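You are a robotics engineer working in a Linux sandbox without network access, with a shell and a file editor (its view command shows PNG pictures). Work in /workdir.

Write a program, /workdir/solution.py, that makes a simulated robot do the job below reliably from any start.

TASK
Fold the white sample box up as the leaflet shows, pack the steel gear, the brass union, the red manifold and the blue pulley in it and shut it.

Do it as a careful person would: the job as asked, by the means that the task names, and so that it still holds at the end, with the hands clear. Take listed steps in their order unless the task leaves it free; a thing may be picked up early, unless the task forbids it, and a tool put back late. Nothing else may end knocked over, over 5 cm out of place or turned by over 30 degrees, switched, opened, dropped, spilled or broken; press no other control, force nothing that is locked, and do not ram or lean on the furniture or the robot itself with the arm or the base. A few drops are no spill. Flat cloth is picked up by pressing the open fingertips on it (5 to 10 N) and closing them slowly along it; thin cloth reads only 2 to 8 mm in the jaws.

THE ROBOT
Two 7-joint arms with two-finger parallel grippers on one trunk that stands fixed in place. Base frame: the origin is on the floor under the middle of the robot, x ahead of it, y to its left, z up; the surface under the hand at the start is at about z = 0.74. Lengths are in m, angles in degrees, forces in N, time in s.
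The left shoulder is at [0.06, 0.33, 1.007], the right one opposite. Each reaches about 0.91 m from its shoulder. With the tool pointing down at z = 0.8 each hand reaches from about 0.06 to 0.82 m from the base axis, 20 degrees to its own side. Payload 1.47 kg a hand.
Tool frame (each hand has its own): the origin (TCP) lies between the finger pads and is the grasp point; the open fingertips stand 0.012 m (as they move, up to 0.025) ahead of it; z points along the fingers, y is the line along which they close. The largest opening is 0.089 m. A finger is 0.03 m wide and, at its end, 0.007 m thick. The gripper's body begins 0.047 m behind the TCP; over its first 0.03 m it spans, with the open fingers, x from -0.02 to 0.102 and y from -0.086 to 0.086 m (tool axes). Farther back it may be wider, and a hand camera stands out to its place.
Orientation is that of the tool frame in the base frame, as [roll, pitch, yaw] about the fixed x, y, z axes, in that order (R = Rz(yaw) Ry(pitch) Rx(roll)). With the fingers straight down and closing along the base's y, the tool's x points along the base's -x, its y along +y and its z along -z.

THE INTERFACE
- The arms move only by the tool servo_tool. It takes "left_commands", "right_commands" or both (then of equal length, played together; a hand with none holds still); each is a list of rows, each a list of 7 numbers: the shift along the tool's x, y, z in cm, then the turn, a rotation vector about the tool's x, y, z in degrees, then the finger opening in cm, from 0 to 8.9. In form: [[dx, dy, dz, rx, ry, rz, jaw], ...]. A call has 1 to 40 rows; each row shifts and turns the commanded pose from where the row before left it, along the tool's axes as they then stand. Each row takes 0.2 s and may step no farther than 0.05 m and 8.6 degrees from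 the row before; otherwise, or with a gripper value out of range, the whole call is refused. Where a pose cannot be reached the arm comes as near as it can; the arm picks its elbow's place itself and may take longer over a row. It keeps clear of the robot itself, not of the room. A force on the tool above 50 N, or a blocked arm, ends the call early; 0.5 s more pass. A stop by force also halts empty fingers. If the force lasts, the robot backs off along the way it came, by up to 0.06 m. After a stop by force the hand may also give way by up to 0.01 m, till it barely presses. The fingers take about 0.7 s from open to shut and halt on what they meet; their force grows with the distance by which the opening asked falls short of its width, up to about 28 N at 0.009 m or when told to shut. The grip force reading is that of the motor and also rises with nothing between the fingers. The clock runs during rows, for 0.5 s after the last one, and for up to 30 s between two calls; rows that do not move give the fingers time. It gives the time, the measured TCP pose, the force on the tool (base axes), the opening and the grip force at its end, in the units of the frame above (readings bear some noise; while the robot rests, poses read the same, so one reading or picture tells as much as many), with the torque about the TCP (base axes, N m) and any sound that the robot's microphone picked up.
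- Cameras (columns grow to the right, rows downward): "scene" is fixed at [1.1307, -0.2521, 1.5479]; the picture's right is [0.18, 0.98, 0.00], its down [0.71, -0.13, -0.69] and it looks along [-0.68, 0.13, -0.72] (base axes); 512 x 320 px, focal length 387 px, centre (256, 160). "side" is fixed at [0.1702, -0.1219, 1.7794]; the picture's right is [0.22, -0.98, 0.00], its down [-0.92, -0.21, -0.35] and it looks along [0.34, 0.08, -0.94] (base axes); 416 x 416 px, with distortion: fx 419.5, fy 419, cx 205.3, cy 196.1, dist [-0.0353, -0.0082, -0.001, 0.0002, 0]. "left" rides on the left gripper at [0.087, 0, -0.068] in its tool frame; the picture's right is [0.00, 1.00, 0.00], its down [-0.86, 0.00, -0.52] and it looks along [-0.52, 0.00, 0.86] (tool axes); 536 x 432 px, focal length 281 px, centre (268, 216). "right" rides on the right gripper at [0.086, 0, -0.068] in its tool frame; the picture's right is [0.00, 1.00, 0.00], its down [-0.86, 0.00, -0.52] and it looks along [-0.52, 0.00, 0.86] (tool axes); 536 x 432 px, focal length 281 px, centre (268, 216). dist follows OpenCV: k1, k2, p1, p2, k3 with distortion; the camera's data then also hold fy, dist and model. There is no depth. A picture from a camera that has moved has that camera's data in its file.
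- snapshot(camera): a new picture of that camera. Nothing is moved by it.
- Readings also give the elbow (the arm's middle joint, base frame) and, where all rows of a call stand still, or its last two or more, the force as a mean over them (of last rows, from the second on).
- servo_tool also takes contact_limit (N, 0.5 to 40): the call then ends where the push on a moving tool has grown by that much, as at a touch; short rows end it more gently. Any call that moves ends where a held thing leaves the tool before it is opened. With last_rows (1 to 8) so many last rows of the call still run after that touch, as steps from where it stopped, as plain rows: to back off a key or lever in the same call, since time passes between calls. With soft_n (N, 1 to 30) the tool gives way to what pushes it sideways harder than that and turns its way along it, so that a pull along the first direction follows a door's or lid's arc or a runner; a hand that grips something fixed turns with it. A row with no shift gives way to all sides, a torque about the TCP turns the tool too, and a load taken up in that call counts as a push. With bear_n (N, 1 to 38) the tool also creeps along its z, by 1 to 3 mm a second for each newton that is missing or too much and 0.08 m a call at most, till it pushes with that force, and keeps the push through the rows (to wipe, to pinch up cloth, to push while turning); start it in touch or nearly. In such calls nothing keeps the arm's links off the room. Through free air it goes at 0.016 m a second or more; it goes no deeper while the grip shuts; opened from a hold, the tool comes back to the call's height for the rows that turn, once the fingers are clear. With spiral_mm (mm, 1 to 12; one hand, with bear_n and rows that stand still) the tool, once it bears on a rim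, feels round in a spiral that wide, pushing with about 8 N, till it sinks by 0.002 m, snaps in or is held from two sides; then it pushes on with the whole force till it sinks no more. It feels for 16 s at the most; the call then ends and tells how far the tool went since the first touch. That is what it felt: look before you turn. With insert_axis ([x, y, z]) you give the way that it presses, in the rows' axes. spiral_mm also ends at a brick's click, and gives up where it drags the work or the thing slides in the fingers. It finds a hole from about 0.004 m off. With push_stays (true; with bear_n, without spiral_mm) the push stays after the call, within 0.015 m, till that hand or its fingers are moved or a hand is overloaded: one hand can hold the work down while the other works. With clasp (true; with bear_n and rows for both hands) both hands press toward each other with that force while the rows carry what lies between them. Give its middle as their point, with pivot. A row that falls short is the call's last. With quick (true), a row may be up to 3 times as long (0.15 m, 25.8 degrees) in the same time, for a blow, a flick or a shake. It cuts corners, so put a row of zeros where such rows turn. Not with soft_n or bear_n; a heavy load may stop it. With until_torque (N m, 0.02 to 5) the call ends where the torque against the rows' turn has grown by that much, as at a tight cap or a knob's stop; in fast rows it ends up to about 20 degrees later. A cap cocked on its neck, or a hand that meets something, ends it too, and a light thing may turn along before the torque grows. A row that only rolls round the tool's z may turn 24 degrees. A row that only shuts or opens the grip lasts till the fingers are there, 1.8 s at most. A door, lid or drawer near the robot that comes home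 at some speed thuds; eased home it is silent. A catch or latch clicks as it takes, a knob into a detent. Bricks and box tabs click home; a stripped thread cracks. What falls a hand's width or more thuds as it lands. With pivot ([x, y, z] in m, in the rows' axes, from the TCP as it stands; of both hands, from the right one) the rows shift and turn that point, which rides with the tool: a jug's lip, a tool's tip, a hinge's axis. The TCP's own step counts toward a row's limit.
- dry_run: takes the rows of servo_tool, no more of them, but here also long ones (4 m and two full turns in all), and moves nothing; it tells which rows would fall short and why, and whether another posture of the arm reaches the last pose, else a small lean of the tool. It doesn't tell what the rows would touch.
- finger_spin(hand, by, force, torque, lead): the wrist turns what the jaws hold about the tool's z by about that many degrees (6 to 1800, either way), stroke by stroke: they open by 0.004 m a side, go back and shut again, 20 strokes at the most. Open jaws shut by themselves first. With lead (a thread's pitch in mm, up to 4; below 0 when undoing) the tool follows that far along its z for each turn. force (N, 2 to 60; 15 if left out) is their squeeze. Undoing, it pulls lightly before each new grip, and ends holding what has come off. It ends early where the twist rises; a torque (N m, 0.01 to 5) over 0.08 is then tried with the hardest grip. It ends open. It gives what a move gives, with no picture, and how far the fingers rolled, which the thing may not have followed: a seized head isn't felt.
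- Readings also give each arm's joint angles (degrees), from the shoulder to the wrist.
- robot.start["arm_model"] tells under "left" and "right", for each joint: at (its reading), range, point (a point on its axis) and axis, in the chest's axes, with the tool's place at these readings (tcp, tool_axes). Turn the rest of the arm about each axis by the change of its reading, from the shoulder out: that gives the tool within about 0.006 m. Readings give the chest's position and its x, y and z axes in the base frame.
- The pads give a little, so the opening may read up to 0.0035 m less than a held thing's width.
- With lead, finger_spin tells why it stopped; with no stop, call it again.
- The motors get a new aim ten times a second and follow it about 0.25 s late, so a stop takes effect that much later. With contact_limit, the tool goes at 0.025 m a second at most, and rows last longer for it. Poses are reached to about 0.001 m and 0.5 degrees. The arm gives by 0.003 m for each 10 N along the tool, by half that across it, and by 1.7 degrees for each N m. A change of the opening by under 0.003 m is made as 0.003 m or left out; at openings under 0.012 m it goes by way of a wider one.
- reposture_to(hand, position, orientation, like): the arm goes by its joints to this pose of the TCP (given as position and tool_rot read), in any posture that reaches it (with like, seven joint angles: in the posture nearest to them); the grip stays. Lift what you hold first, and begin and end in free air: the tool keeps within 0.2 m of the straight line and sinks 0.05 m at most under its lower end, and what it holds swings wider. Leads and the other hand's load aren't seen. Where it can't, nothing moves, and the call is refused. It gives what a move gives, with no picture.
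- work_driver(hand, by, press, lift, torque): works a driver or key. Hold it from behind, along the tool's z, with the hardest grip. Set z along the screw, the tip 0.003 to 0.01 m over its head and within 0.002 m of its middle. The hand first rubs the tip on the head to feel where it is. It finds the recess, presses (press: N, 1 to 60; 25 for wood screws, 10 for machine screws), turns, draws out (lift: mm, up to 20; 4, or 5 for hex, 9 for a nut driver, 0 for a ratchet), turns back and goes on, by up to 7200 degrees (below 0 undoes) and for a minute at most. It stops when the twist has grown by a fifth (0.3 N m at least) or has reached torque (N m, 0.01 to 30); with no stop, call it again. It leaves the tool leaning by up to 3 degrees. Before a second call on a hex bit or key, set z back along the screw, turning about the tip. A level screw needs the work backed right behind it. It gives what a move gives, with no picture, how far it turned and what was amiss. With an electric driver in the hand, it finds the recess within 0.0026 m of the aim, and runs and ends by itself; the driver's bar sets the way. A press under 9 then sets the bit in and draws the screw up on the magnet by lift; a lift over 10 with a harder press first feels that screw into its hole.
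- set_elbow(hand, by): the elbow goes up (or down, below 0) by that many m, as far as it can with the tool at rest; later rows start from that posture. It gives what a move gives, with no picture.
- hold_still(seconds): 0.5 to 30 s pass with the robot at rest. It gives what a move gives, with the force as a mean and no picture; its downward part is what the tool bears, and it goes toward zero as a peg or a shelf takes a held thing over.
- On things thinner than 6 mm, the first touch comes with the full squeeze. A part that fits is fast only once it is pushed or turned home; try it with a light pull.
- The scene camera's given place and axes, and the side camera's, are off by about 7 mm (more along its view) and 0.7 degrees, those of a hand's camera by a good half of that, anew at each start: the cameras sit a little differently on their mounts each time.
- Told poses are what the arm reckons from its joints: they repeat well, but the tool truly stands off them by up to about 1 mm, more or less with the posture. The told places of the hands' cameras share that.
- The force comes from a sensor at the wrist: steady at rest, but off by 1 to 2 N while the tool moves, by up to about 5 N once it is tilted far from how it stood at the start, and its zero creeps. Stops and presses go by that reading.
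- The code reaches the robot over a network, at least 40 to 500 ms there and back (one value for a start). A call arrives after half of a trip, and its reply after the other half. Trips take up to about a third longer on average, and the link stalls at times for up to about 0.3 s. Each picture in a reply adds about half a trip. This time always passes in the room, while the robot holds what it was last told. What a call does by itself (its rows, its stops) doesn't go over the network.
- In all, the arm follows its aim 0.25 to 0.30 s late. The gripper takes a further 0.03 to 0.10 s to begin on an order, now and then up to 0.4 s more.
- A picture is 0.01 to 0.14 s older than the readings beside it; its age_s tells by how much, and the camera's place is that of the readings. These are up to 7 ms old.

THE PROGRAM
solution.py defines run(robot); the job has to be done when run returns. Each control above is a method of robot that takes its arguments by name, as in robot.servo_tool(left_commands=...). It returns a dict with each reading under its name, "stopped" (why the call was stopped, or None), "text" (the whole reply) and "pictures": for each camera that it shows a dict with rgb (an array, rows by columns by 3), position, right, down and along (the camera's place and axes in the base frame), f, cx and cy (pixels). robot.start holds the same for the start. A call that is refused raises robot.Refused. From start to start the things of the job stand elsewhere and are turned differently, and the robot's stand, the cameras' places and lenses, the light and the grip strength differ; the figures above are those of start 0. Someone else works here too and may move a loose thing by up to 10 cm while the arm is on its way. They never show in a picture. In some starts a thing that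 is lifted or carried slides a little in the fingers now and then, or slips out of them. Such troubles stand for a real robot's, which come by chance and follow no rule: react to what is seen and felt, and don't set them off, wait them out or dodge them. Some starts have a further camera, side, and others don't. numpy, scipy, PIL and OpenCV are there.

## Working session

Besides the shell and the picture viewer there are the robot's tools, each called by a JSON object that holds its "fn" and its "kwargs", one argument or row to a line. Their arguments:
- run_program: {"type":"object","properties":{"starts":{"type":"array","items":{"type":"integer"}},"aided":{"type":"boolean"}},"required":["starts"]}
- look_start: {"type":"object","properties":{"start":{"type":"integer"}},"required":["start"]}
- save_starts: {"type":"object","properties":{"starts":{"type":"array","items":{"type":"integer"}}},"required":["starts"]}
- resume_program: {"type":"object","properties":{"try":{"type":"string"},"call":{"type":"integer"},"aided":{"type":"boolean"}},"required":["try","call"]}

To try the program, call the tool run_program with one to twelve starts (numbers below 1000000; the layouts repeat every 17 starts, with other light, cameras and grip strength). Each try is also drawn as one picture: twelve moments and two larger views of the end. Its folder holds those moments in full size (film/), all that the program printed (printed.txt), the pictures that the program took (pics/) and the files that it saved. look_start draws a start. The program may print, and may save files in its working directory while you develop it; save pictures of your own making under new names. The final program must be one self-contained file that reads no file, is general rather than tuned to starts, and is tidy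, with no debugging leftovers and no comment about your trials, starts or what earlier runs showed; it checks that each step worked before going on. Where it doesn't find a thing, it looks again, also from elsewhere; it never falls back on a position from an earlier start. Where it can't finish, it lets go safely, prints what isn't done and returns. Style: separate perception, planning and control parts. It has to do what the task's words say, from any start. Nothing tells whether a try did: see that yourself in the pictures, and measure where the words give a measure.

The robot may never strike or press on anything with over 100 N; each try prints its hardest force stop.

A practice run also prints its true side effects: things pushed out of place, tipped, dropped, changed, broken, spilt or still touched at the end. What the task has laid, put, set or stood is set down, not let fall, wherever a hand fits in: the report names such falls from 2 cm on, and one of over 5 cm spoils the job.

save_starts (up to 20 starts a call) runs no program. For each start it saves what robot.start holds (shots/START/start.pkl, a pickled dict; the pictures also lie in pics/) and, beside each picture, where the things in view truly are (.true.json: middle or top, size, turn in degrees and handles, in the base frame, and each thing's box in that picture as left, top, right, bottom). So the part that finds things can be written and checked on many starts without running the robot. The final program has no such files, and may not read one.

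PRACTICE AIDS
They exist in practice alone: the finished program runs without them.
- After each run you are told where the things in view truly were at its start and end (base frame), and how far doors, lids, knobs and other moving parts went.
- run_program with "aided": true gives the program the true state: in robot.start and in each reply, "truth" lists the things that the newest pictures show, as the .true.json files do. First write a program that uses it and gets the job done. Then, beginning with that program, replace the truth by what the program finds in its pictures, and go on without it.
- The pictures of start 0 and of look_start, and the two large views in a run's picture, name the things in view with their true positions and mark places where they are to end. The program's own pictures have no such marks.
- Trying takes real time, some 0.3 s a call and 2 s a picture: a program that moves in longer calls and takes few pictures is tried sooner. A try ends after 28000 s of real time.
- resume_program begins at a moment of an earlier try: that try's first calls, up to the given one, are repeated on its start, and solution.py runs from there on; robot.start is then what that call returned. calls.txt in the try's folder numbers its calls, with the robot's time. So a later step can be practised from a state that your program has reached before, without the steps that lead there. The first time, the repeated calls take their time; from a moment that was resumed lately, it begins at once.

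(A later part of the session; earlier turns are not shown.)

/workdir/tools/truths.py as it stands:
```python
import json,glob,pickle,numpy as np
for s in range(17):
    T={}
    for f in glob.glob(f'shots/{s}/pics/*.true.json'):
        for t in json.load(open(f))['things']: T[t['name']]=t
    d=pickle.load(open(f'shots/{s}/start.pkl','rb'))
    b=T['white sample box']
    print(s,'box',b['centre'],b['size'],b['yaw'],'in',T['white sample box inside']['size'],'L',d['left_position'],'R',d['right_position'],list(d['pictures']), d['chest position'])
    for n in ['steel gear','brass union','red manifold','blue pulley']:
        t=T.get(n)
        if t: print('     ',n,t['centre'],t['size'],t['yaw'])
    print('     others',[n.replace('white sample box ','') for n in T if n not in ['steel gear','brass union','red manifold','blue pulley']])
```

View /workdir/tmp/m.png

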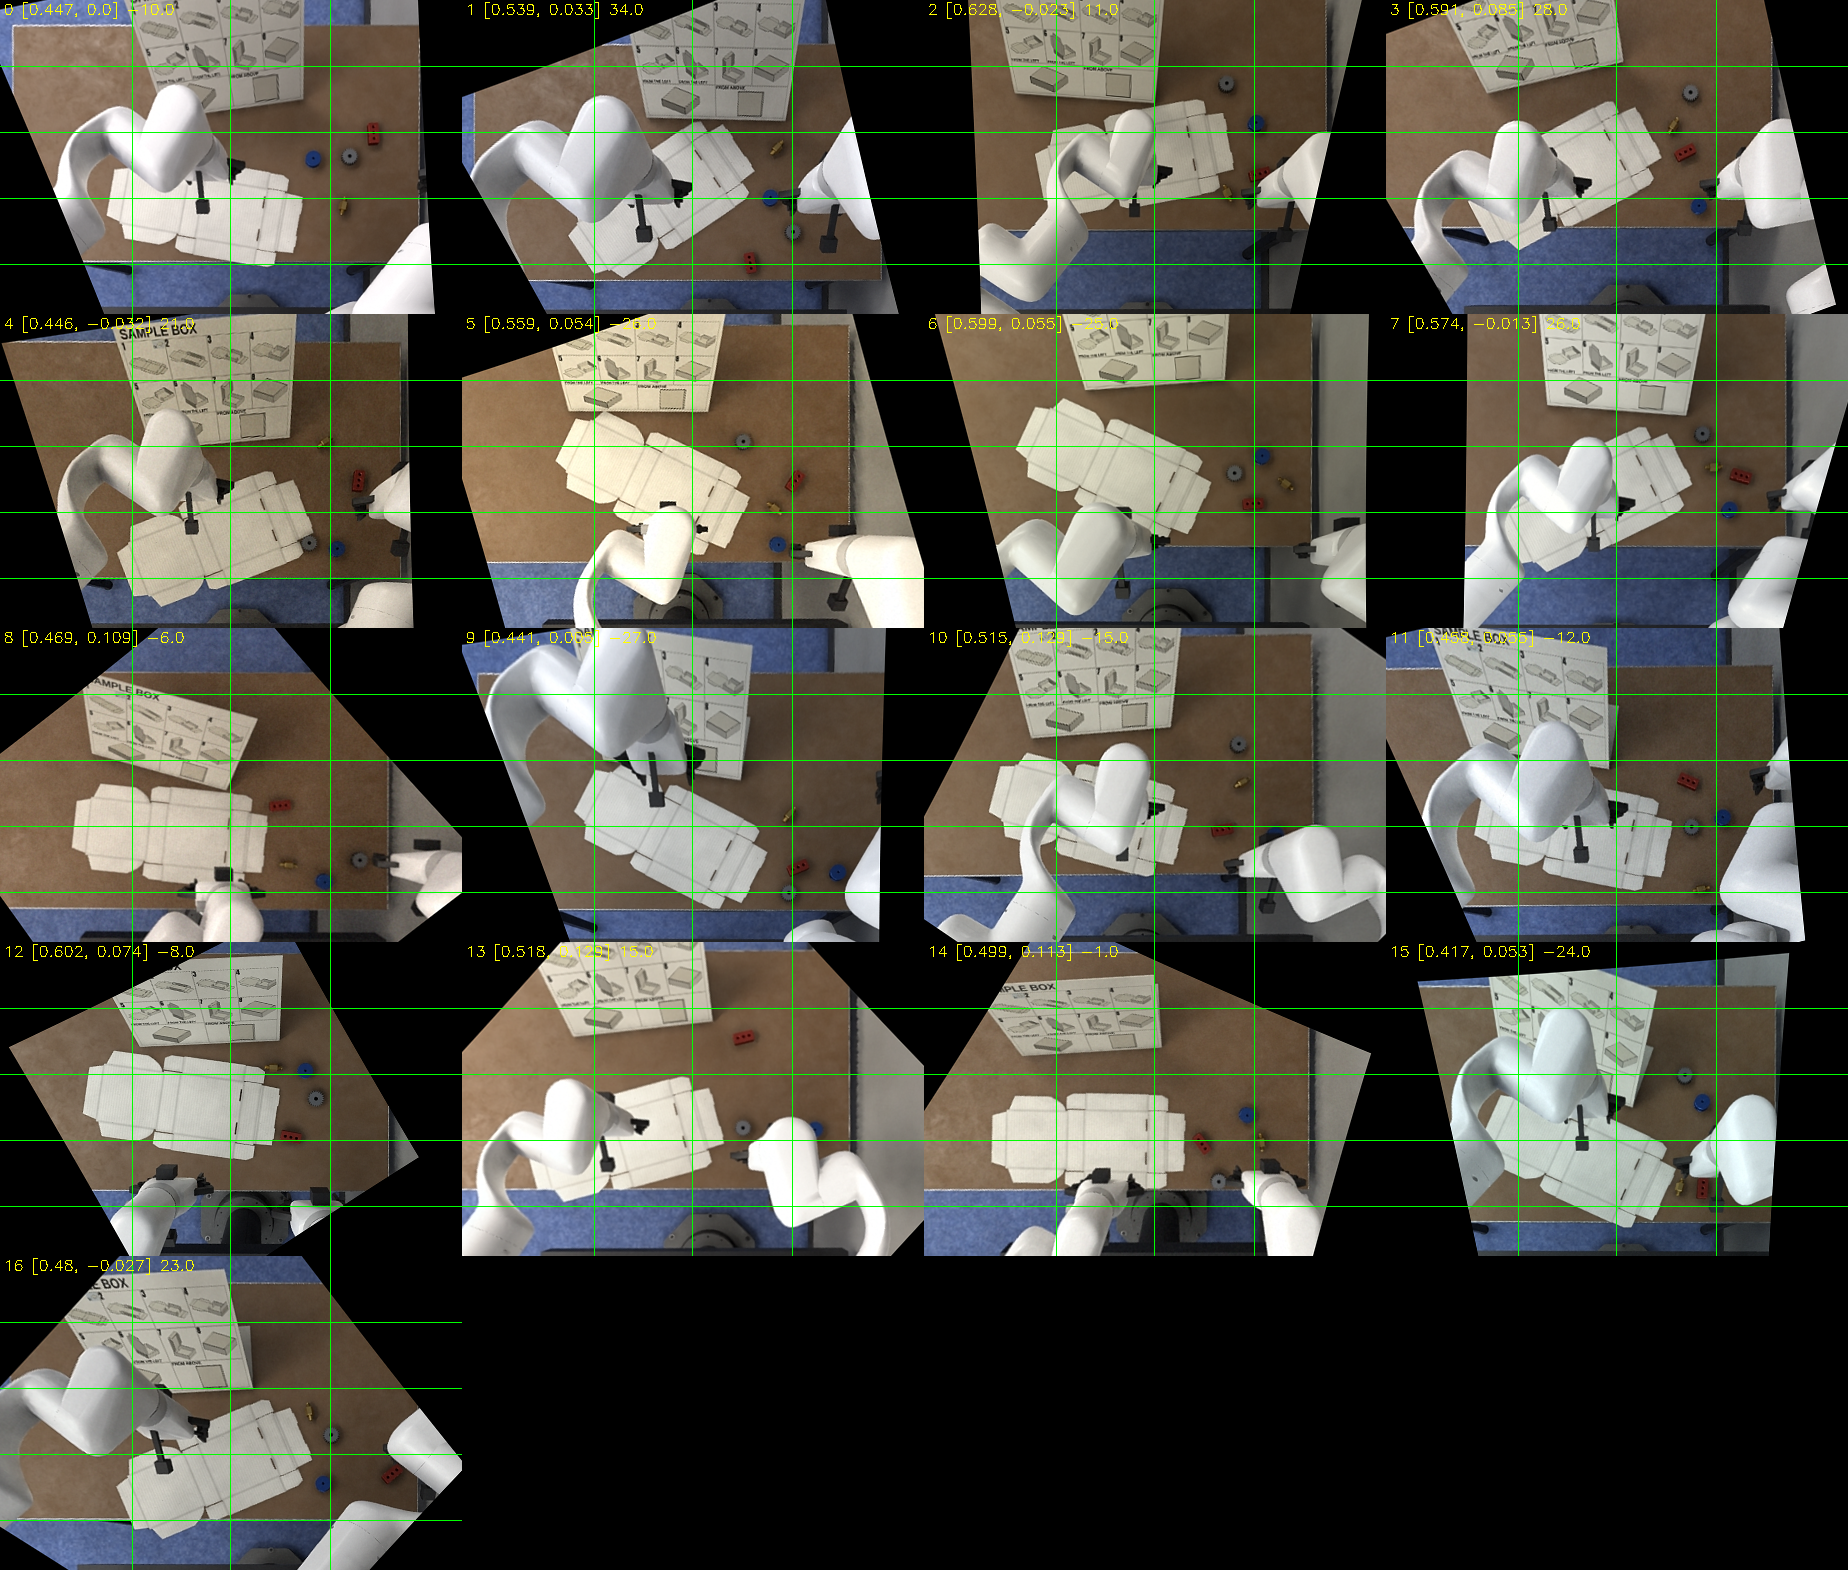

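{"fn": "run_program", "kwargs": {
  "starts": [0],
  "aided": true
}}

```text
start 0: the program ran to its end; ended at 23 s after 12 calls; force stops 0; side effects: none; picture: runs/014_start0/film.png
truly, at the start (base frame, m): white sample box middle [0.447, 0.0, 0.741], turned -10.0 degrees; steel gear middle [0.616, -0.354, 0.748], turned -10.0 degrees; white sample box inside top [0.447, 0.002, 0.743], turned -10.0 degrees; brass union middle [0.467, -0.336, 0.751], turned -12.0 degrees; red manifold middle [0.684, -0.426, 0.749], turned 4.0 degrees; blue pulley middle [0.608, -0.245, 0.749], turned -15.0 degrees; white sample box back wall middle [0.467, 0.121, 0.741], turned to -0.0 degrees (shut 90.0, open 0.0); white sample box right side middle [0.562, -0.02, 0.741], turned to 0.0 degrees (shut 90.0, open 0.0); white sample box left side middle [0.331, 0.02, 0.741], turned to 0.0 degrees (shut 90.0, open 0.0); white sample box front wall middle [0.426, -0.12, 0.741], turned to -0.0 degrees (shut 90.0, open 0.0); white sample box right back ear middle [0.583, 0.1, 0.741], turned to 0.0 degrees (shut 90.0, open 0.0); white sample box left back ear middle [0.352, 0.14, 0.741], turned to 0.0 degrees (shut 90.0, open 0.0); white sample box wall top middle [0.421, -0.149, 0.741], turned to -0.0 degrees (shut 90.0, open 0.0); white sample box right front ear middle [0.541, -0.14, 0.741], turned to -0.0 degrees (shut 90.0, open 0.0); white sample box left front ear middle [0.311, -0.1, 0.741], turned to -0.0 degrees (shut 90.0, open 0.0); white sample box inner wall middle [0.416, -0.177, 0.741], turned to -0.0 degrees (shut 90.0, open 0.0)
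truly, at the end (base frame, m): white sample box middle [0.501, 0.058, 0.742], turned -9.0 degrees; steel gear middle [0.616, -0.354, 0.748], turned -10.0 degrees; white sample box inside top [0.501, 0.06, 0.743], turned -9.0 degrees; brass union middle [0.467, -0.336, 0.751], turned -12.0 degrees; red manifold middle [0.684, -0.426, 0.749], turned 4.0 degrees; blue pulley middle [0.608, -0.245, 0.749], turned -15.0 degrees; white sample box back wall middle [0.521, 0.179, 0.741], turned to -0.0 degrees (shut 90.0, open 0.0); white sample box right back ear middle [0.636, 0.159, 0.742], turned to 0.0 degrees (shut 90.0, open 0.0); white sample box left back ear middle [0.405, 0.197, 0.742], turned to 0.0 degrees (shut 90.0, open 0.0); white sample box right side middle [0.617, 0.039, 0.742], turned to 0.0 degrees (shut 90.0, open 0.0); white sample box left side middle [0.385, 0.077, 0.742], turned to 0.0 degrees (shut 90.0, open 0.0); white sample box lid middle [0.54, 0.294, 0.741], turned to 0.0 degrees (shut 90.0, open 0.0); white sample box front wall middle [0.481, -0.063, 0.742], turned to 0.0 degrees (shut 90.0, open 0.0); white sample box right lid wing middle [0.646, 0.28, 0.742], turned to 0.0 degrees (shut 90.0, open 0.0); white sample box left lid wing middle [0.434, 0.315, 0.742], turned to 0.0 degrees (shut 90.0, open 0.0); white sample box wall top middle [0.476, -0.091, 0.742], turned to -0.0 degrees (shut 90.0, open 0.0)
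truly, parts that move: white sample box back wall turns from 90 (shut) to 0 (open) degrees: -0 at the start, -0 to -0 on the way, -0 at the end; white sample box right side turns from 90 (shut) to 0 (open) degrees: 0 at the start, 0 to 0 on the way, 0 at the end; white sample box left side turns from 90 (shut) to 0 (open) degrees: 0 at the start, 0 to 0 on the way, 0 at the end; white sample box front wall turns from 90 (shut) to 0 (open) degrees: -0 at the start, -0 to -0 on the way, 0 at the end; white sample box right back ear turns from 90 (shut) to 0 (open) degrees: 0 at the start, 0 to 0 on the way, 0 at the end; white sample box left back ear turns from 90 (shut) to 0 (open) degrees: 0 at the start, 0 to 0 on the way, 0 at the end; white sample box wall top turns from 90 (shut) to 0 (open) degrees: -0 at the start, -0 to -0 on the way, -0 at the end; white sample box right front ear turns from 90 (shut) to 0 (open) degrees: -0 at the start, -0 to -0 on the way, 0 at the end
touch t 4.0 |l [ 0.5 49.3  3.2] F[0.  0.3 0.3] w89 | [0.447, 0.0, 0.741] -10.0 0  STOP stopped in row 1 (left hand): the force on the tool changed by as much
press t 5.4 |l [ 0.5 49.7  3.1] F[0.2 0.3 4. ] w89 | [0.447, 0.0, 0.741] -10.0 0  
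drag t 7.1 |l [ 7.5 64.   3.2] F[-1.4 -1.5  4.1] w89 | [0.455, 0.009, 0.741] -10.0 0  
drag t 8.9 |l [16.5 79.9  3.2] F[-0.5 -1.   1.8] w89 | [0.465, 0.019, 0.741] -10.0 0  
drag t 10.6 |l [23.7 94.2  3.3] F[-2.3 -1.1  5.4] w89 | [0.473, 0.028, 0.741] -10.0 0  
press t 11.9 |l [23.9 94.7  3.2] F[-2.5 -1.4  6.8] w89 | [0.473, 0.028, 0.741] -10.0 0  
drag t 13.6 |l [ 32.2 108.7   3. ] F[-1.9 -2.2  6.5] w90 | [0.483, 0.038, 0.741] -10.0 0  
drag t 15.3 |l [ 40.2 123.4   2.9] F[-1.8 -1.9  6.2] w90 | [0.493, 0.048, 0.741] -10.0 0  
drag t 17.1 |l [ 48.1 139.2   3.1] F[-2.1 -2.1  6.6] w89 | [0.502, 0.059, 0.741] -10.0 0  
turn t 21.4 |l [ 49.5 141.6   3.3] F[1.  2.2 6.3] w89 | [0.501, 0.058, 0.741] -9.0 0
```

```bash
cd /workdir && ls && cat lib1.py && echo ------- && cat exp.py && ls runs && cat tools/common.py tools/last.sh tools/mont.py
```

```text
exp.py
lib0.py
lib1.py
pics
runs
shots
solution.py
start0
tmp
tools
import numpy as np, cv2, pickle
from scipy.spatial.transform import Rotation as Rot, Slerp
np.set_printoptions(precision=4,suppress=True,linewidth=200)
HANDS=('left','right')
def rot_of(r): return Rot.from_euler('xyz', r, degrees=True).as_matrix()
def rpy_of(R): return [float(x) for x in Rot.from_matrix(R).as_euler('xyz', degrees=True)]
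def rv(axis, deg):
    a=np.array(axis,float); return Rot.from_rotvec(a/np.linalg.norm(a)*np.radians(deg)).as_matrix()
X,Y,Z=np.eye(3)
V=lambda *a:np.array(a,float)
sin=lambda a:np.sin(np.radians(a)); cos=lambda a:np.cos(np.radians(a))
def down(heading): return rv(Z,heading)@rv(X,180)
def lean(heading,toward,tilt): return rv([-sin(toward),cos(toward),0],tilt)@down(heading)
def tipz(w): return 0.0591+0.055*np.sqrt(1-((w/2-0.009)/0.055)**2)+0.061-0.15
class Bot:
    def __init__(s,robot):
        s.r=robot; s.last=robot.start
        s.jaw={h:min(0.089,s.last[h+'_width']) for h in HANDS}
        s.cmd={h:s.pose(h) for h in HANDS}
        s.frame()
    def truth(s): return {t['name'].replace('white sample box ',''):t for t in s.last['truth']}
    def frame(s):
        T=s.truth(); b=T['white sample box']; c=np.array(b['centre']); a=b['yaw']
        ref={'back wall':(0,0.0967),'front wall':(0,-0.0967),'right side':(0.0915,0),'left side':(-0.0915,0)}
        A=[np.zeros(2)];B=[c[:2]]
        for n,q in ref.items():
            if n in T: A.append(q);B.append(T[n]['pivot'][:2])
        A=np.array(A);B=np.array(B);a0=A-A.mean(0);b0=B-B.mean(0)
        if len(A)>3:
            a=0.5*a+0.5*np.degrees(np.arctan2((a0[:,0]*b0[:,1]-a0[:,1]*b0[:,0]).sum(),(a0*b0).sum()))
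        s.B=rv(Z,a); s.c=np.r_[B.mean(0)-s.B[:2,:2]@A.mean(0),0.74]; s.yaw=a
    def W(s,p): return s.c+s.B@np.array(p,float)
    def T(s,p,R,jaw=0.0,at=(0,0,0)):
        """pose with the tool point 'at' (from the middle of the tips) at box point p"""
        R=s.B@R
        return (s.W(p)-R@(np.array(at,float)+[0,0,tipz(jaw)]),R,jaw)
    def pose(s,h): return np.array(s.last[h+'_position']),rot_of(s.last[h+'_tool_rot'])
    def tip(s,h,at=(0,0,0)):
        p,R=s.pose(h); return s.B.T@(p+R@(np.array(at,float)+[0,0,tipz(s.last[h+'_width'])])-s.c)
    def go(s,step=0.03,turn=7,settle=0,**kw):
        goals={h:kw.pop(h) for h in HANDS if h in kw}
        goals={h:(g if isinstance(g,list) else [g]) for h,g in goals.items()}
        K=max(len(g) for g in goals.values()); rows={h:[] for h in goals}
        for k in range(K):
            n=1
            for h,g in goals.items():
                p,R,j=g[min(k,len(g)-1)]; p0,R0=s.cmd[h]
                n=max(n,int(np.ceil(np.linalg.norm(p-p0)/step)),int(np.ceil(np.degrees(Rot.from_matrix(R0.T@R).magnitude())/turn)))
            for h,g in goals.items():
                p,R,j=g[min(k,len(g)-1)]; p0,R0=s.cmd[h]
                dr=Rot.from_matrix(R0.T@R).as_rotvec(); Rc=R0
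                for i in range(n):
                    rows[h].append([float(x) for x in [*(Rc.T@(p-p0)/n*100),*np.degrees(dr/n),100*(s.jaw[h]+(j-s.jaw[h])*(i+1)/n)]])
                    Rc=Rc@Rot.from_rotvec(dr/n).as_matrix()
                s.cmd[h]=(p,R); s.jaw[h]=j
        for h in rows: rows[h]+=[[0,0,0,0,0,0,100*s.jaw[h]]]*settle
        N=len(next(iter(rows.values())))
        for i in range(0,N,40):
            s.last=s.r.servo_tool(**{h+'_commands':r[i:i+40] for h,r in rows.items()},**kw)
            if s.last['stopped']: break
        if s.last['stopped'] or 'bear_n' in kw or 'soft_n' in kw:
            for h in goals: s.cmd[h]=s.pose(h)
        return s.last
    def rel(s,h,d,**kw):
        p,R=s.cmd[h]; return s.go(**{h:(p+s.B@np.array(d,float),R,s.jaw[h])},**kw)
    def axis(s,h,d): return [float(x) for x in s.cmd[h][1].T@s.B@np.array(d,float)]
    def press(s,h,f=15):
        return s.rel(h,[0,0,0],settle=6,bear_n=f,insert_axis=s.axis(h,-Z),push_stays=True)
    def rep(s,h,g,like=None):
        kw={} if like is None else dict(like=like)
        s.last=s.r.reposture_to(hand=h,position=[float(x) for x in g[0]],orientation=rpy_of(g[1]),**kw); s.cmd[h]=g[:2]; return s.last
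    def grip(s,h,w):
        s.jaw[h]=w; return s.rel(h,[0,0,0])
    def snap(s,*cams):
        for c in cams: r=s.r.snapshot(camera=c)
        s.last=dict(s.last,truth=r.get('truth'))
        return r['pictures'][c]
    def show(s,tag,hs=HANDS):
        r=s.last; T=s.truth(); b=T.get('white sample box',{})
        ab=lambda n:''.join(w[0] for w in n.split()).upper()+('f' if 'flap' in n else '')
        print(tag,'t',r['time'],*[f"|{h[0]} {(s.tip(h)*1000).round(1)} F{(s.B.T@r[h+'_ft_force']).round(1)} w{r[h+'_width']*1000:.0f}" for h in hs],'|',b.get('centre'),b.get('yaw'),b.get('tilt'),' '.join(f"{ab(n)}={t['now']:.0f}" for n,t in sorted(T.items()) if abs(t.get('now',0))>0.5),'STOP '+r['stopped'][:70] if r['stopped'] else '',*[l for l in r['text'].split('\n') if 'sound' in l or 'heard' in l or 'short' in l])
-------
def F(b,h): return b.B.T@b.last[h+'_ft_force']
def run(robot):
    b=Bot(robot); T=b.T
    RH=down(180); J=0.089
    b.go(left=T([0.0,0.05,0.02],RH,J))
    b.rel('left',[0,0,-0.025],contact_limit=3); b.show('touch',['left'])
    for f in (0.0015,0.002):
        b.rel('left',[0,0,-f],settle=2); b.show('press',['left'])
        for k in range(3):
            b.rel('left',[0.008,0.015,0],step=0.004); b.show('drag',['left'])
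    p,R=b.cmd['left']
    b.go(left=(p,rv(Z,35)@R,J),turn=2); b.show('turn',['left'])
    b.rel('left',[0,0,0.1])
002_start2
003_start0
004_start0
005_start0
006_start0
007_start0
008_start0
009_start0
010_start0
011_start0
012_start0
013_start0
014_start0
import json,glob,pickle,numpy as np,cv2
def truth(s):
    T={}
    for f in glob.glob(f'/workdir/shots/{s}/pics/*.true.json'):
        for t in json.load(open(f))['things']: T[t['name']]=t
    return T
def start(s): return pickle.load(open(f'/workdir/shots/{s}/start.pkl','rb'))
def load(path):
    c=json.load(open(path.replace('.png','.json')))
    c={k:(np.array(v) if isinstance(v,list) else v) for k,v in c.items()}
    c['rgb']=cv2.imread(path)[...,::-1].copy(); return c
def proj(c,P):
    P=P-c['position']; z=P@c['along']; x=(P@c['right'])/z; y=(P@c['down'])/z
    if 'dist' in c:
        k1,k2,p1,p2,k3=c['dist']; r=x*x+y*y; g=1+k1*r+k2*r*r+k3*r**3
        x,y=x*g+2*p1*x*y+p2*(r+2*x*x),y*g+p1*(r+2*y*y)+2*p2*x*y
    return c['cx']+c['f']*x,c['cy']+c.get('fy',c['f'])*y
#!/bin/bash
d=$(ls -d /workdir/runs/* | sort | tail -${1:-1} | head -1); echo $d; cut -c1-${2:-230} $d/printed.txt
import sys, cv2, numpy as np
def mont(paths, cols, scale=1.0, out='/workdir/tmp/m.png', labels=True):
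    ims=[]
    for p in paths:
        im=cv2.imread(p) if isinstance(p,str) else p
        if im is None: continue
        im=cv2.resize(im,None,fx=scale,fy=scale,interpolation=cv2.INTER_CUBIC if scale>1 else cv2.INTER_AREA)
        if labels and isinstance(p,str):
            cv2.putText(im,'/'.join(p.split('/')[-3:]),(3,12),cv2.FONT_HERSHEY_SIMPLEX,0.4,(0,255,255),1)
        ims.append(im)
    h=max(i.shape[0] for i in ims); w=max(i.shape[1] for i in ims)
    rows=(len(ims)+cols-1)//cols
    M=np.zeros((rows*h,cols*w,3),np.uint8)
    for k,i in enumerate(ims):
        r,c=divmod(k,cols); M[r*h:r*h+i.shape[0],c*w:c*w+i.shape[1]]=i
    cv2.imwrite(out,M)
if __name__=='__main__':
    mont(sys.argv[4:],int(sys.argv[2]),float(sys.argv[3]),sys.argv[1])
```

View /workdir/start0/pics/000_scene.png

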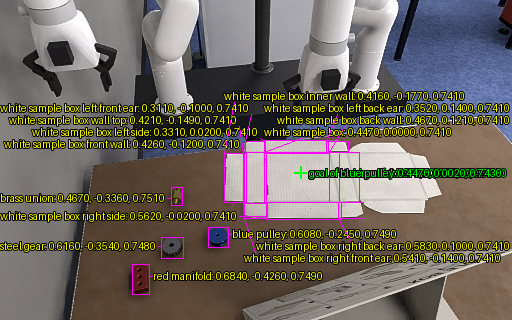

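View /workdir/runs/003_start0/pics/014_left.png

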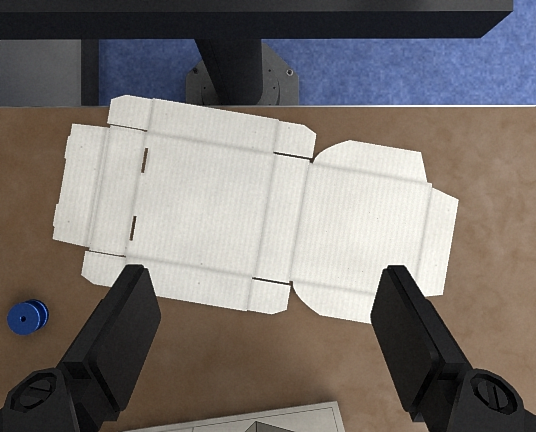

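```bash
cd /workdir && ls runs/010_start0 runs/013_start0 && head -30 runs/010_start0/calls.txt | cut -c1-200 && cut -c1-200 runs/010_start0/printed.txt | head -50; python3 tools/truths.py 2>/dev/null | head -40
```

```text
runs/010_start0:
calls.txt
film
film.png
pics
printed.txt
solution.py

runs/013_start0:
calls.txt
film
film.png
printed.txt
solution.py
1 2.9 s reposture_to
2 8.2 s reposture_to
3 10.1 s servo_tool
4 11.6 s servo_tool
5 13.7 s servo_tool
6 15.2 s servo_tool
7 16.5 s servo_tool
8 18.1 s servo_tool
9 19.7 s servo_tool
10 21.1 s servo_tool
11 22.4 s servo_tool
12 23.9 s servo_tool
13 25.4 s servo_tool
14 26.7 s servo_tool
15 28.1 s servo_tool
16 29.6 s servo_tool
17 31.2 s servo_tool
18 32.7 s servo_tool
19 34.2 s servo_tool
20 35.8 s servo_tool
21 36.0 s snapshot
22 37.9 s servo_tool
23 39.6 s servo_tool
24 39.8 s snapshot
25 40.1 s snapshot
press t 13.7 |l [-49.5  20.2   7.3] F[-10.4   4.7  29.7] w0 |r [124.8   0.1  12.1] F[-0.1  0.1  0.1] w50 | [0.448, -0.001, 0.741] -10.0 0  
edge t 18.1 |l [-48.9  19.9   7.3] F[-8.9  3.8 28.8] w0 |r [119.1  -0.8   1.6] F[1.1 0.4 0.5] w50 | [0.448, -0.001, 0.741] -10.0 0  STOP stopped in row 4 (right hand): the force on the tool changed by
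[ 0.144  -0.0008 -0.0001]
a0 t 19.7 |l [-48.9  19.9   7.3] F[-9.5  4.  29.4] w0 |r [118.3  -0.7   3.1] F[ 9.3  1.3 -0.9] w51 | [0.448, -0.001, 0.741] -10.0 0 RS=2 
    pre 0.007 along 9.3 perp 1.2
a0 t 21.1 |l [-49.2  19.8   7.3] F[-9.9  4.  29.6] w0 |r [117.3  -1.2   4. ] F[12.6  1.1 -0.6] w52 | [0.448, -0.002, 0.741] -10.0 0 RS=3 
    pre 0.01 along 12.5 perp 1.3
a0 t 22.4 |l [-49.5  19.6   7.3] F[-10.    3.5  29.5] w0 |r [117.   -2.1   4.8] F[13.7  1.  -0.5] w52 | [0.448, -0.002, 0.741] -10.0 0 RS=4 
    pre 0.0117 along 13.7 perp 1.5
a5 t 23.9 |l [-49.6  19.5   7.3] F[-10.2   3.7  30. ] w0 |r [116.2  -2.8   8.4] F[14.   0.7 -0.9] w52 | [0.447, -0.002, 0.741] -10.0 0 RS=8 
    pre 0.0129 along 13.7 perp 2.9
a10 t 25.4 |l [-49.7  19.4   7.3] F[-10.5   3.4  30. ] w0 |r [115.1  -3.2  11.9] F[15.3 -0.1 -1.1] w52 | [0.447, -0.002, 0.741] -10.0 0 RS=12 
    pre 0.0141 along 14.8 perp 4.3
a15 t 26.7 |l [-49.4  18.8   7. ] F[-10.6   3.2  30. ] w0 |r [113.8  -3.4  15.9] F[15.7 -0.4 -0.8] w52 | [0.447, -0.002, 0.741] -10.0 0 RS=17 
    pre 0.0148 along 14.8 perp 5.3
a20 t 28.1 |l [-49.5  18.8   7. ] F[-10.7   3.3  29.8] w0 |r [112.5  -3.4  19.6] F[15.6 -0.6  0.6] w52 | [0.447, -0.002, 0.741] -10.0 0 RS=22 
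    pre 0.0154 along 14.8 perp 5.2
a30 t 29.6 |l [-49.5  18.8   7. ] F[-10.6   3.2  30.1] w0 |r [109.4  -3.4  25.8] F[15.1 -1.4  2.6] w52 | [0.447, -0.002, 0.741] -11.0 0 RS=29 
    pre 0.0161 along 14.4 perp 5.1
a40 t 31.2 |l [-49.5  18.8   7. ] F[-10.5   3.1  29.8] w0 |r [105.1  -3.3  32.1] F[14.8 -1.8  5. ] w52 | [0.447, -0.002, 0.741] -11.0 0 RS=38 
    pre 0.0169 along 14.8 perp 5.1
a50 t 32.7 |l [-49.5  18.8   7. ] F[-10.5   3.2  29.7] w0 |r [101.3  -3.2  36.7] F[14.1 -2.6  7. ] w52 | [0.447, -0.002, 0.741] -11.0 0 RS=44 
    pre 0.0176 along 14.9 perp 4.8
a60 t 34.2 |l [-49.6  18.8   7. ] F[-10.6   3.3  29.7] w0 |r [95.9 -3.2 41.3] F[13.7 -3.7  9.9] w52 | [0.447, -0.002, 0.741] -10.0 0 RS=52 
    pre 0.0182 along 16.2 perp 4.8
a70 t 35.8 |l [-49.6  18.8   7. ] F[-10.6   3.3  29.7] w0 |r [91.2 -3.1 44.5] F[12.6 -4.9 12.1] w52 | [0.447, -0.002, 0.741] -10.0 0 RS=59 
    pre 0.0181 along 16.9 perp 4.6
free t 37.9 |l [-49.4  18.7   7. ] F[-10.1   2.9  29.2] w0 |r [77.   0.5 58. ] F[-0.1  0.1 -0.1] w50 | [0.447, -0.002, 0.741] -10.0 0 RS=28 
free t 39.6 |l [-49.1  18.7   7. ] F[-9.7  2.9 29. ] w0 |r [137.3  -0.   57.4] F[-0.1  0.1 -0.2] w50 | [0.447, -0.003, 0.741] -11.0 0 RS=28 
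0 box [0.447, 0.0, 0.741] [0.183, 0.193, 0.003] -10.0 in [0.156, 0.156] L [0.4627, 0.0192, 0.9975] R [0.4126, -0.4805, 1.0797] ['scene', 'right', 'left', 'side'] [-0.0003, 0.0002, 1.007]
      steel gear [0.616, -0.354, 0.748] [0.047, 0.047, 0.016] -10.0
      brass union [0.467, -0.336, 0.751] [0.052, 0.025, 0.022] -12.0
      red manifold [0.684, -0.426, 0.749] [0.06, 0.03, 0.018] 4.0
      blue pulley [0.608, -0.245, 0.749] [0.046, 0.044, 0.018] -15.0
     others ['white sample box', 'inside', 'back wall', 'right side', 'left side', 'front wall', 'right back ear', 'left back ear', 'wall top', 'right front ear', 'left front ear', 'inner wall']
1 box [0.539, 0.033, 0.741] [0.183, 0.193, 0.003] 34.0 in [0.156, 0.156] L [0.3885, 0.0471, 1.0615] R [0.3661, -0.282, 1.0766] ['scene', 'right', 'left', 'side'] [-0.0002, -0.0001, 1.0069]
      steel gear [0.395, -0.298, 0.748] [0.047, 0.047, 0.016] 150.0
      brass union [0.646, -0.25, 0.751] [0.052, 0.025, 0.022] 138.0
      red manifold [0.302, -0.17, 0.749] [0.06, 0.03, 0.018] -170.0
      blue pulley [0.498, -0.231, 0.749] [0.046, 0.044, 0.018] -21.0
     others ['white sample box', 'inside', 'left back ear', 'left side', 'back wall', 'left lid wing', 'lid', 'left front ear', 'right back ear', 'front wall', 'right side', 'right lid wing']
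2 box [0.628, -0.023, 0.741] [0.183, 0.193, 0.003] 11.0 in [0.156, 0.156] L [0.4586, 0.063, 1.0068] R [0.3907, -0.2474, 1.0675] ['scene', 'right', 'left', 'side'] [-0.0001, -0.0, 1.007]
      steel gear [0.832, -0.216, 0.748] [0.047, 0.047, 0.016] 59.0
      brass union [0.507, -0.219, 0.751] [0.052, 0.025, 0.022] -157.0
      red manifold [0.563, -0.315, 0.749] [0.06, 0.03, 0.018] -76.0
      blue pulley [0.715, -0.303, 0.749] [0.046, 0.044, 0.018] -44.0
     others ['white sample box', 'inside', 'left back ear', 'left side', 'left lid wing', 'back wall', 'lid', 'left front ear', 'right back ear', 'lid flap', 'front wall', 'right lid wing']
3 box [0.591, 0.085, 0.741] [0.183, 0.193, 0.003] 28.0 in [0.156, 0.156] L [0.4471, 0.118, 0.9831] R [0.4327, -0.2773, 1.023] ['scene', 'right', 'left', 'side'] [0.0001, -0.0001, 1.007]
      steel gear [0.799, -0.221, 0.748] [0.047, 0.047, 0.016] -155.0
      brass union [0.7, -0.169, 0.751] [0.052, 0.025, 0.022] -33.0
      red manifold [0.622, -0.206, 0.749] [0.06, 0.03, 0.018] 117.0
      blue pulley [0.463, -0.246, 0.749] [0.046, 0.044, 0.018] -156.0
     others ['white sample box', 'inside', 'left back ear', 'left side', 'back wall', 'left lid wing', 'lid', 'left front ear', 'right back ear', 'front wall', 'right side', 'right lid wing']
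4 box [0.446, -0.032, 0.741] [0.183, 0.193, 0.003] 21.0 in [0.156, 0.156] L [0.4592, 0.0574, 0.9965] R [0.4039, -0.3432, 1.0563] ['scene', 'right', 'left', 'side'] [-0.0, -0.0, 1.0069]
      steel gear [0.405, -0.238, 0.748] [0.047, 0.047, 0.016] -130.0
      brass union [0.708, -0.285, 0.751] [0.052, 0.025, 0.022] -56.0
      red manifold [0.592, -0.387, 0.749] [0.06, 0.03, 0.018] -7.0
      blue pulley [0.387, -0.321, 0.749] [0.046, 0.044, 0.018] 1.0
     others ['white sample box', 'inside', 'back wall', 'right back ear', 'right side', 'lid', 'left back ear', 'right lid wing', 'left side', 'front wall', 'right front ear', 'left lid wing']
5 box [0.559, 0.054, 0.741] [0.183, 0.193, 0.003] -26.0 in [0.156, 0.156] L [0.4523, 0.0972, 0.995] R [0.4051, -0.2234, 1.0531] ['scene', 'right', 'left', 'side'] [-0.0001, 0.0, 1.0069]
      steel gear [0.712, -0.144, 0.748] [0.047, 0.047, 0.016] 33.0
      brass union [0.513, -0.237, 0.751] [0.052, 0.025, 0.022] 50.0
      red manifold [0.594, -0.3, 0.749] [0.06, 0.03, 0.018] 147.0
      blue pulley [0.405, -0.247, 0.749] [0.046, 0.044, 0.018] 106.0
     others ['white sample box', 'inside', 'left side', 'left front ear', 'left back ear', 'front wall', 'back wall', 'wall top', 'inner wall', 'right side', 'left lid wing', 'right front ear']
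6 box [0.599, 0.055, 0.741] [0.183, 0.193, 0.003] -25.0 in [0.156, 0.156] L [0.3908, 0.0272, 1.0807] R [0.3755, -0.3804, 1.0658] ['scene', 'right', 'left', 'side'] [-0.0001, 0.0001, 1.007]
      steel gear [0.618, -0.234, 0.748] [0.047, 0.047, 0.016] -103.0
      brass union [0.588, -0.387, 0.751] [0.052, 0.025, 0.022] -127.0
      red manifold [0.528, -0.29, 0.749] [0.06, 0.03, 0.018] 93.0
```

```bash
cd /workdir && for r in 010 011 013; do echo "== $r"; sed -n '/^def F(/,$p' runs/${r}_start0/solution.py; done; cut -c1-200 runs/013_start0/printed.txt | head -40
```

```text
== 010
def F(b,h): return b.B.T@b.last[h+'_ft_force']
def run(robot):
    b=Bot(robot); T=b.T
    RH=lean(90,135,25); RF=lean(-90,0,4); J=0.05; A=(0,-J/2,0)
    b.rep('right',T([0.155,-0.0,0.15],RF,J,A),like=[30,0,0,100,0,90,120])
    b.rep('left',T([-0.05,0.02,0.15],RH),like=[30,0,0,100,0,90,120])
    b.go(left=T([-0.05,0.02,0.02],RH),right=T([0.150,-0.0,0.01],RF,J,A))
    b.rel('left',[0,0,-0.02],contact_limit=3)
    b.press('left',30); b.show('press')
    b.rel('right',[0,0,-0.015],contact_limit=2)
    b.rel('right',[0,0,-0.0003],settle=2)
    b.rel('right',[-0.012,0,0],contact_limit=4,step=0.004); b.show('edge')
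    e0=b.tip('right',A); print(e0)
    hinge=e0-[0.051,0,0]
    pre=0.004
    for a in [0,0,0,5,10,15,20,30,40,50,60,70]:
        u=V(cos(a),0,sin(a)); n=V(-sin(a),0,cos(a))
        f=F(b,'right'); t=b.tip('right',A)-hinge; along=f@t/np.linalg.norm(t)
        pre+=np.clip((16-along)*0.0005,-0.003,0.003)
        b.go(right=T(hinge+(0.051-pre)*u+0.002*n*min(1,a/15),RF,J,A),settle=2,step=0.004); b.show('a%d'%a)
        f=F(b,'right'); th=b.truth()['right side']['now']; print('    pre',round(pre,4),'along',round(f@V(cos(th),0,sin(th)),1),'perp',round(-f@V(-sin(th),0,cos(th)),1))
    b.snap('right')
    b.rel('right',[0.0,0,0.025],settle=2); b.show('free')
    b.rel('right',[0.06,0,0.0],settle=2); b.show('free')
    b.snap('right','scene')
== 011
def F(b,h): return b.B.T@b.last[h+'_ft_force']
def run(robot):
    b=Bot(robot); T=b.T
    RF=lean(-90,0,10); J=0.02; A=(0,-J/2,0)
    def tip(a,r=0.04):
        u=V(cos(a),0,sin(a)); n=V(-sin(a),0,cos(a)); H=V(0.0915,0,0.0015)
        if a<80: return H+0.051*u-0.0015*n+0.011*V(-sin(10),0,-cos(10))
        return H+r*u-0.0015*n
    b.go(right=[T([0.16,0,0.058],RF,J,A),T([0.16,0,0.015],RF,J,A)]); b.show('behind')
    prev=30
    for top in (90,110,130,145,160,170):
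        b.go(right=[T(tip(a),RF,J,A) for a in range(prev,top+1,5)],settle=2); b.show('top%d'%top)
        f=F(b,'right'); th=b.truth()['right side']['now']; print('    along',round(f@V(cos(th),0,sin(th)),1),'perp',round(-f@V(-sin(th),0,cos(th)),1))
        if top==145: b.snap('right')
        prev=top-65
        b.go(right=[T(tip(a),RF,J,A) for a in range(top,prev-1,-5)],settle=2); b.show('back')
    b.snap('right')
== 013
def F(b,h): return b.B.T@b.last[h+'_ft_force']
def run(robot):
    b=Bot(robot); T=b.T
    RF=lean(-90,0,10); J=0.03; A=(0,-J/2,0)
    def tip(a,r=0.04):
        u=V(cos(a),0,sin(a)); n=V(-sin(a),0,cos(a)); H=V(0.0915,0,0.0015)
        if a<80: return H+0.051*u-0.0015*n+0.011*V(-sin(10),0,-cos(10))
        return H+r*u-0.0015*n
    b.go(right=[T([0.165,0,0.058],RF,J,A),T([0.165,0,0.015],RF,J,A)]); b.show('behind')
    prev=30
    for top,hold in ((100,0),(120,0),(130,0),(138,0),(138,0),(138,15),(146,0),(155,0)):
        b.go(right=[T(tip(a),RF,J,A) for a in range(prev,top,10)]+[T(tip(top),RF,J,A)],settle=2); b.show('top%d'%top,['right'])
        if hold: b.last=robot.hold_still(seconds=hold); b.show('  hold',['right'])
        prev=top-60
        b.go(right=[T(tip(a),RF,J,A) for a in range(top,prev+9,-10)]+[T(tip(prev+5)+[0,0,0.03],RF,J,A)],settle=2); b.show('   back',['right'])
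        b.go(right=[T(tip(prev-10)+[0,0,0.03],RF,J,A),T(tip(prev-10),RF,J,A)])
behind t 41.0 |l [-50.4  21.1   7.1] F[-9.4  2.5 29.1] w0 |r [149.2   0.2  17.6] F[-0.   0.1  0.1] w30 | [0.447, -0.003, 0.741] -11.0 0 RS=23 
top100 t 43.9 |r [74.1 -0.8 46. ] F[ 4.  -1.1  1.5] w30 | [0.448, -0.003, 0.741] -11.0 0 RS=95 
   back t 46.4 |r [111.7  -0.1  59. ] F[-0.1 -0.  -0.2] w30 | [0.448, -0.003, 0.741] -11.0 0 RS=48 
top120 t 50.9 |r [60.2 -0.7 41.1] F[ 4.2 -0.9  0.6] w30 | [0.448, -0.003, 0.741] -11.0 0 RS=115 
   back t 53.4 |r [97.6  0.3 70. ] F[-0.3  0.1 -0.1] w30 | [0.448, -0.003, 0.741] -11.0 0 RS=59 
top130 t 57.5 |r [54.3 -0.3 38. ] F[3.4 0.2 1.4] w30 | [0.448, -0.003, 0.741] -11.0 0 RS=125 
   back t 60.0 |r [89.9 -0.2 72.5] F[-0.3  0.3  0.1] w30 | [0.448, -0.003, 0.741] -11.0 0 RS=66 
top138 t 64.1 |r [49.9 -0.4 34.4] F[ 2.8 -1.6  2.5] w30 | [0.448, -0.003, 0.741] -11.0 0 RS=133 
   back t 66.6 |r [83.2 -0.3 74.1] F[-0.1  0.1 -0.2] w30 | [0.448, -0.004, 0.741] -11.0 0 RS=72 
top138 t 70.4 |r [49.9 -0.4 34.3] F[ 3.  -0.9  2. ] w30 | [0.449, -0.004, 0.741] -11.0 0 RS=134 
   back t 72.9 |r [83.2 -0.  73.8] F[-0.2  0.2 -0.1] w30 | [0.449, -0.004, 0.741] -11.0 0 RS=75 
top138 t 76.6 |r [49.9 -0.5 34. ] F[ 3.2 -0.2  1.4] w30 | [0.449, -0.004, 0.741] -11.0 0 RS=134 
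  hold t 92.2 |r [50.1 -0.7 33.9] F[ 3.3 -0.4  1.3] w30 | [0.449, -0.004, 0.741] -11.0 0 RS=134 
   back t 94.8 |r [83.4 -0.  73.6] F[-0.2  0.2 -0.3] w30 | [0.449, -0.004, 0.741] -11.0 0 RS=80 
top146 t 98.6 |r [48.2 -0.3 32.1] F[ 4.1 -1.1  5.3] w30 | [0.449, -0.004, 0.741] -11.0 0 RBE=-5 RFE=-5 RS=138 
   back t 101.3 |r [77.6  0.4 74.4] F[-0.1  0.1 -0.2] w30 | [0.449, -0.004, 0.741] -11.0 0 RBE=-1 RFE=-1 RS=81 
top155 t 105.4 |r [46.2 -0.1 29.2] F[ 4.3 -3.4  9.6] w30 | [0.449, -0.004, 0.741] -11.0 0 RBE=-15 RFE=-15 RS=142 
   back t 108.2 |r [71.1 -0.3 74. ] F[-0.1  0.1 -0.2] w30 | [0.449, -0.004, 0.741] -11.0 0 RBE=-3 RFE=-3 RS=82 
```

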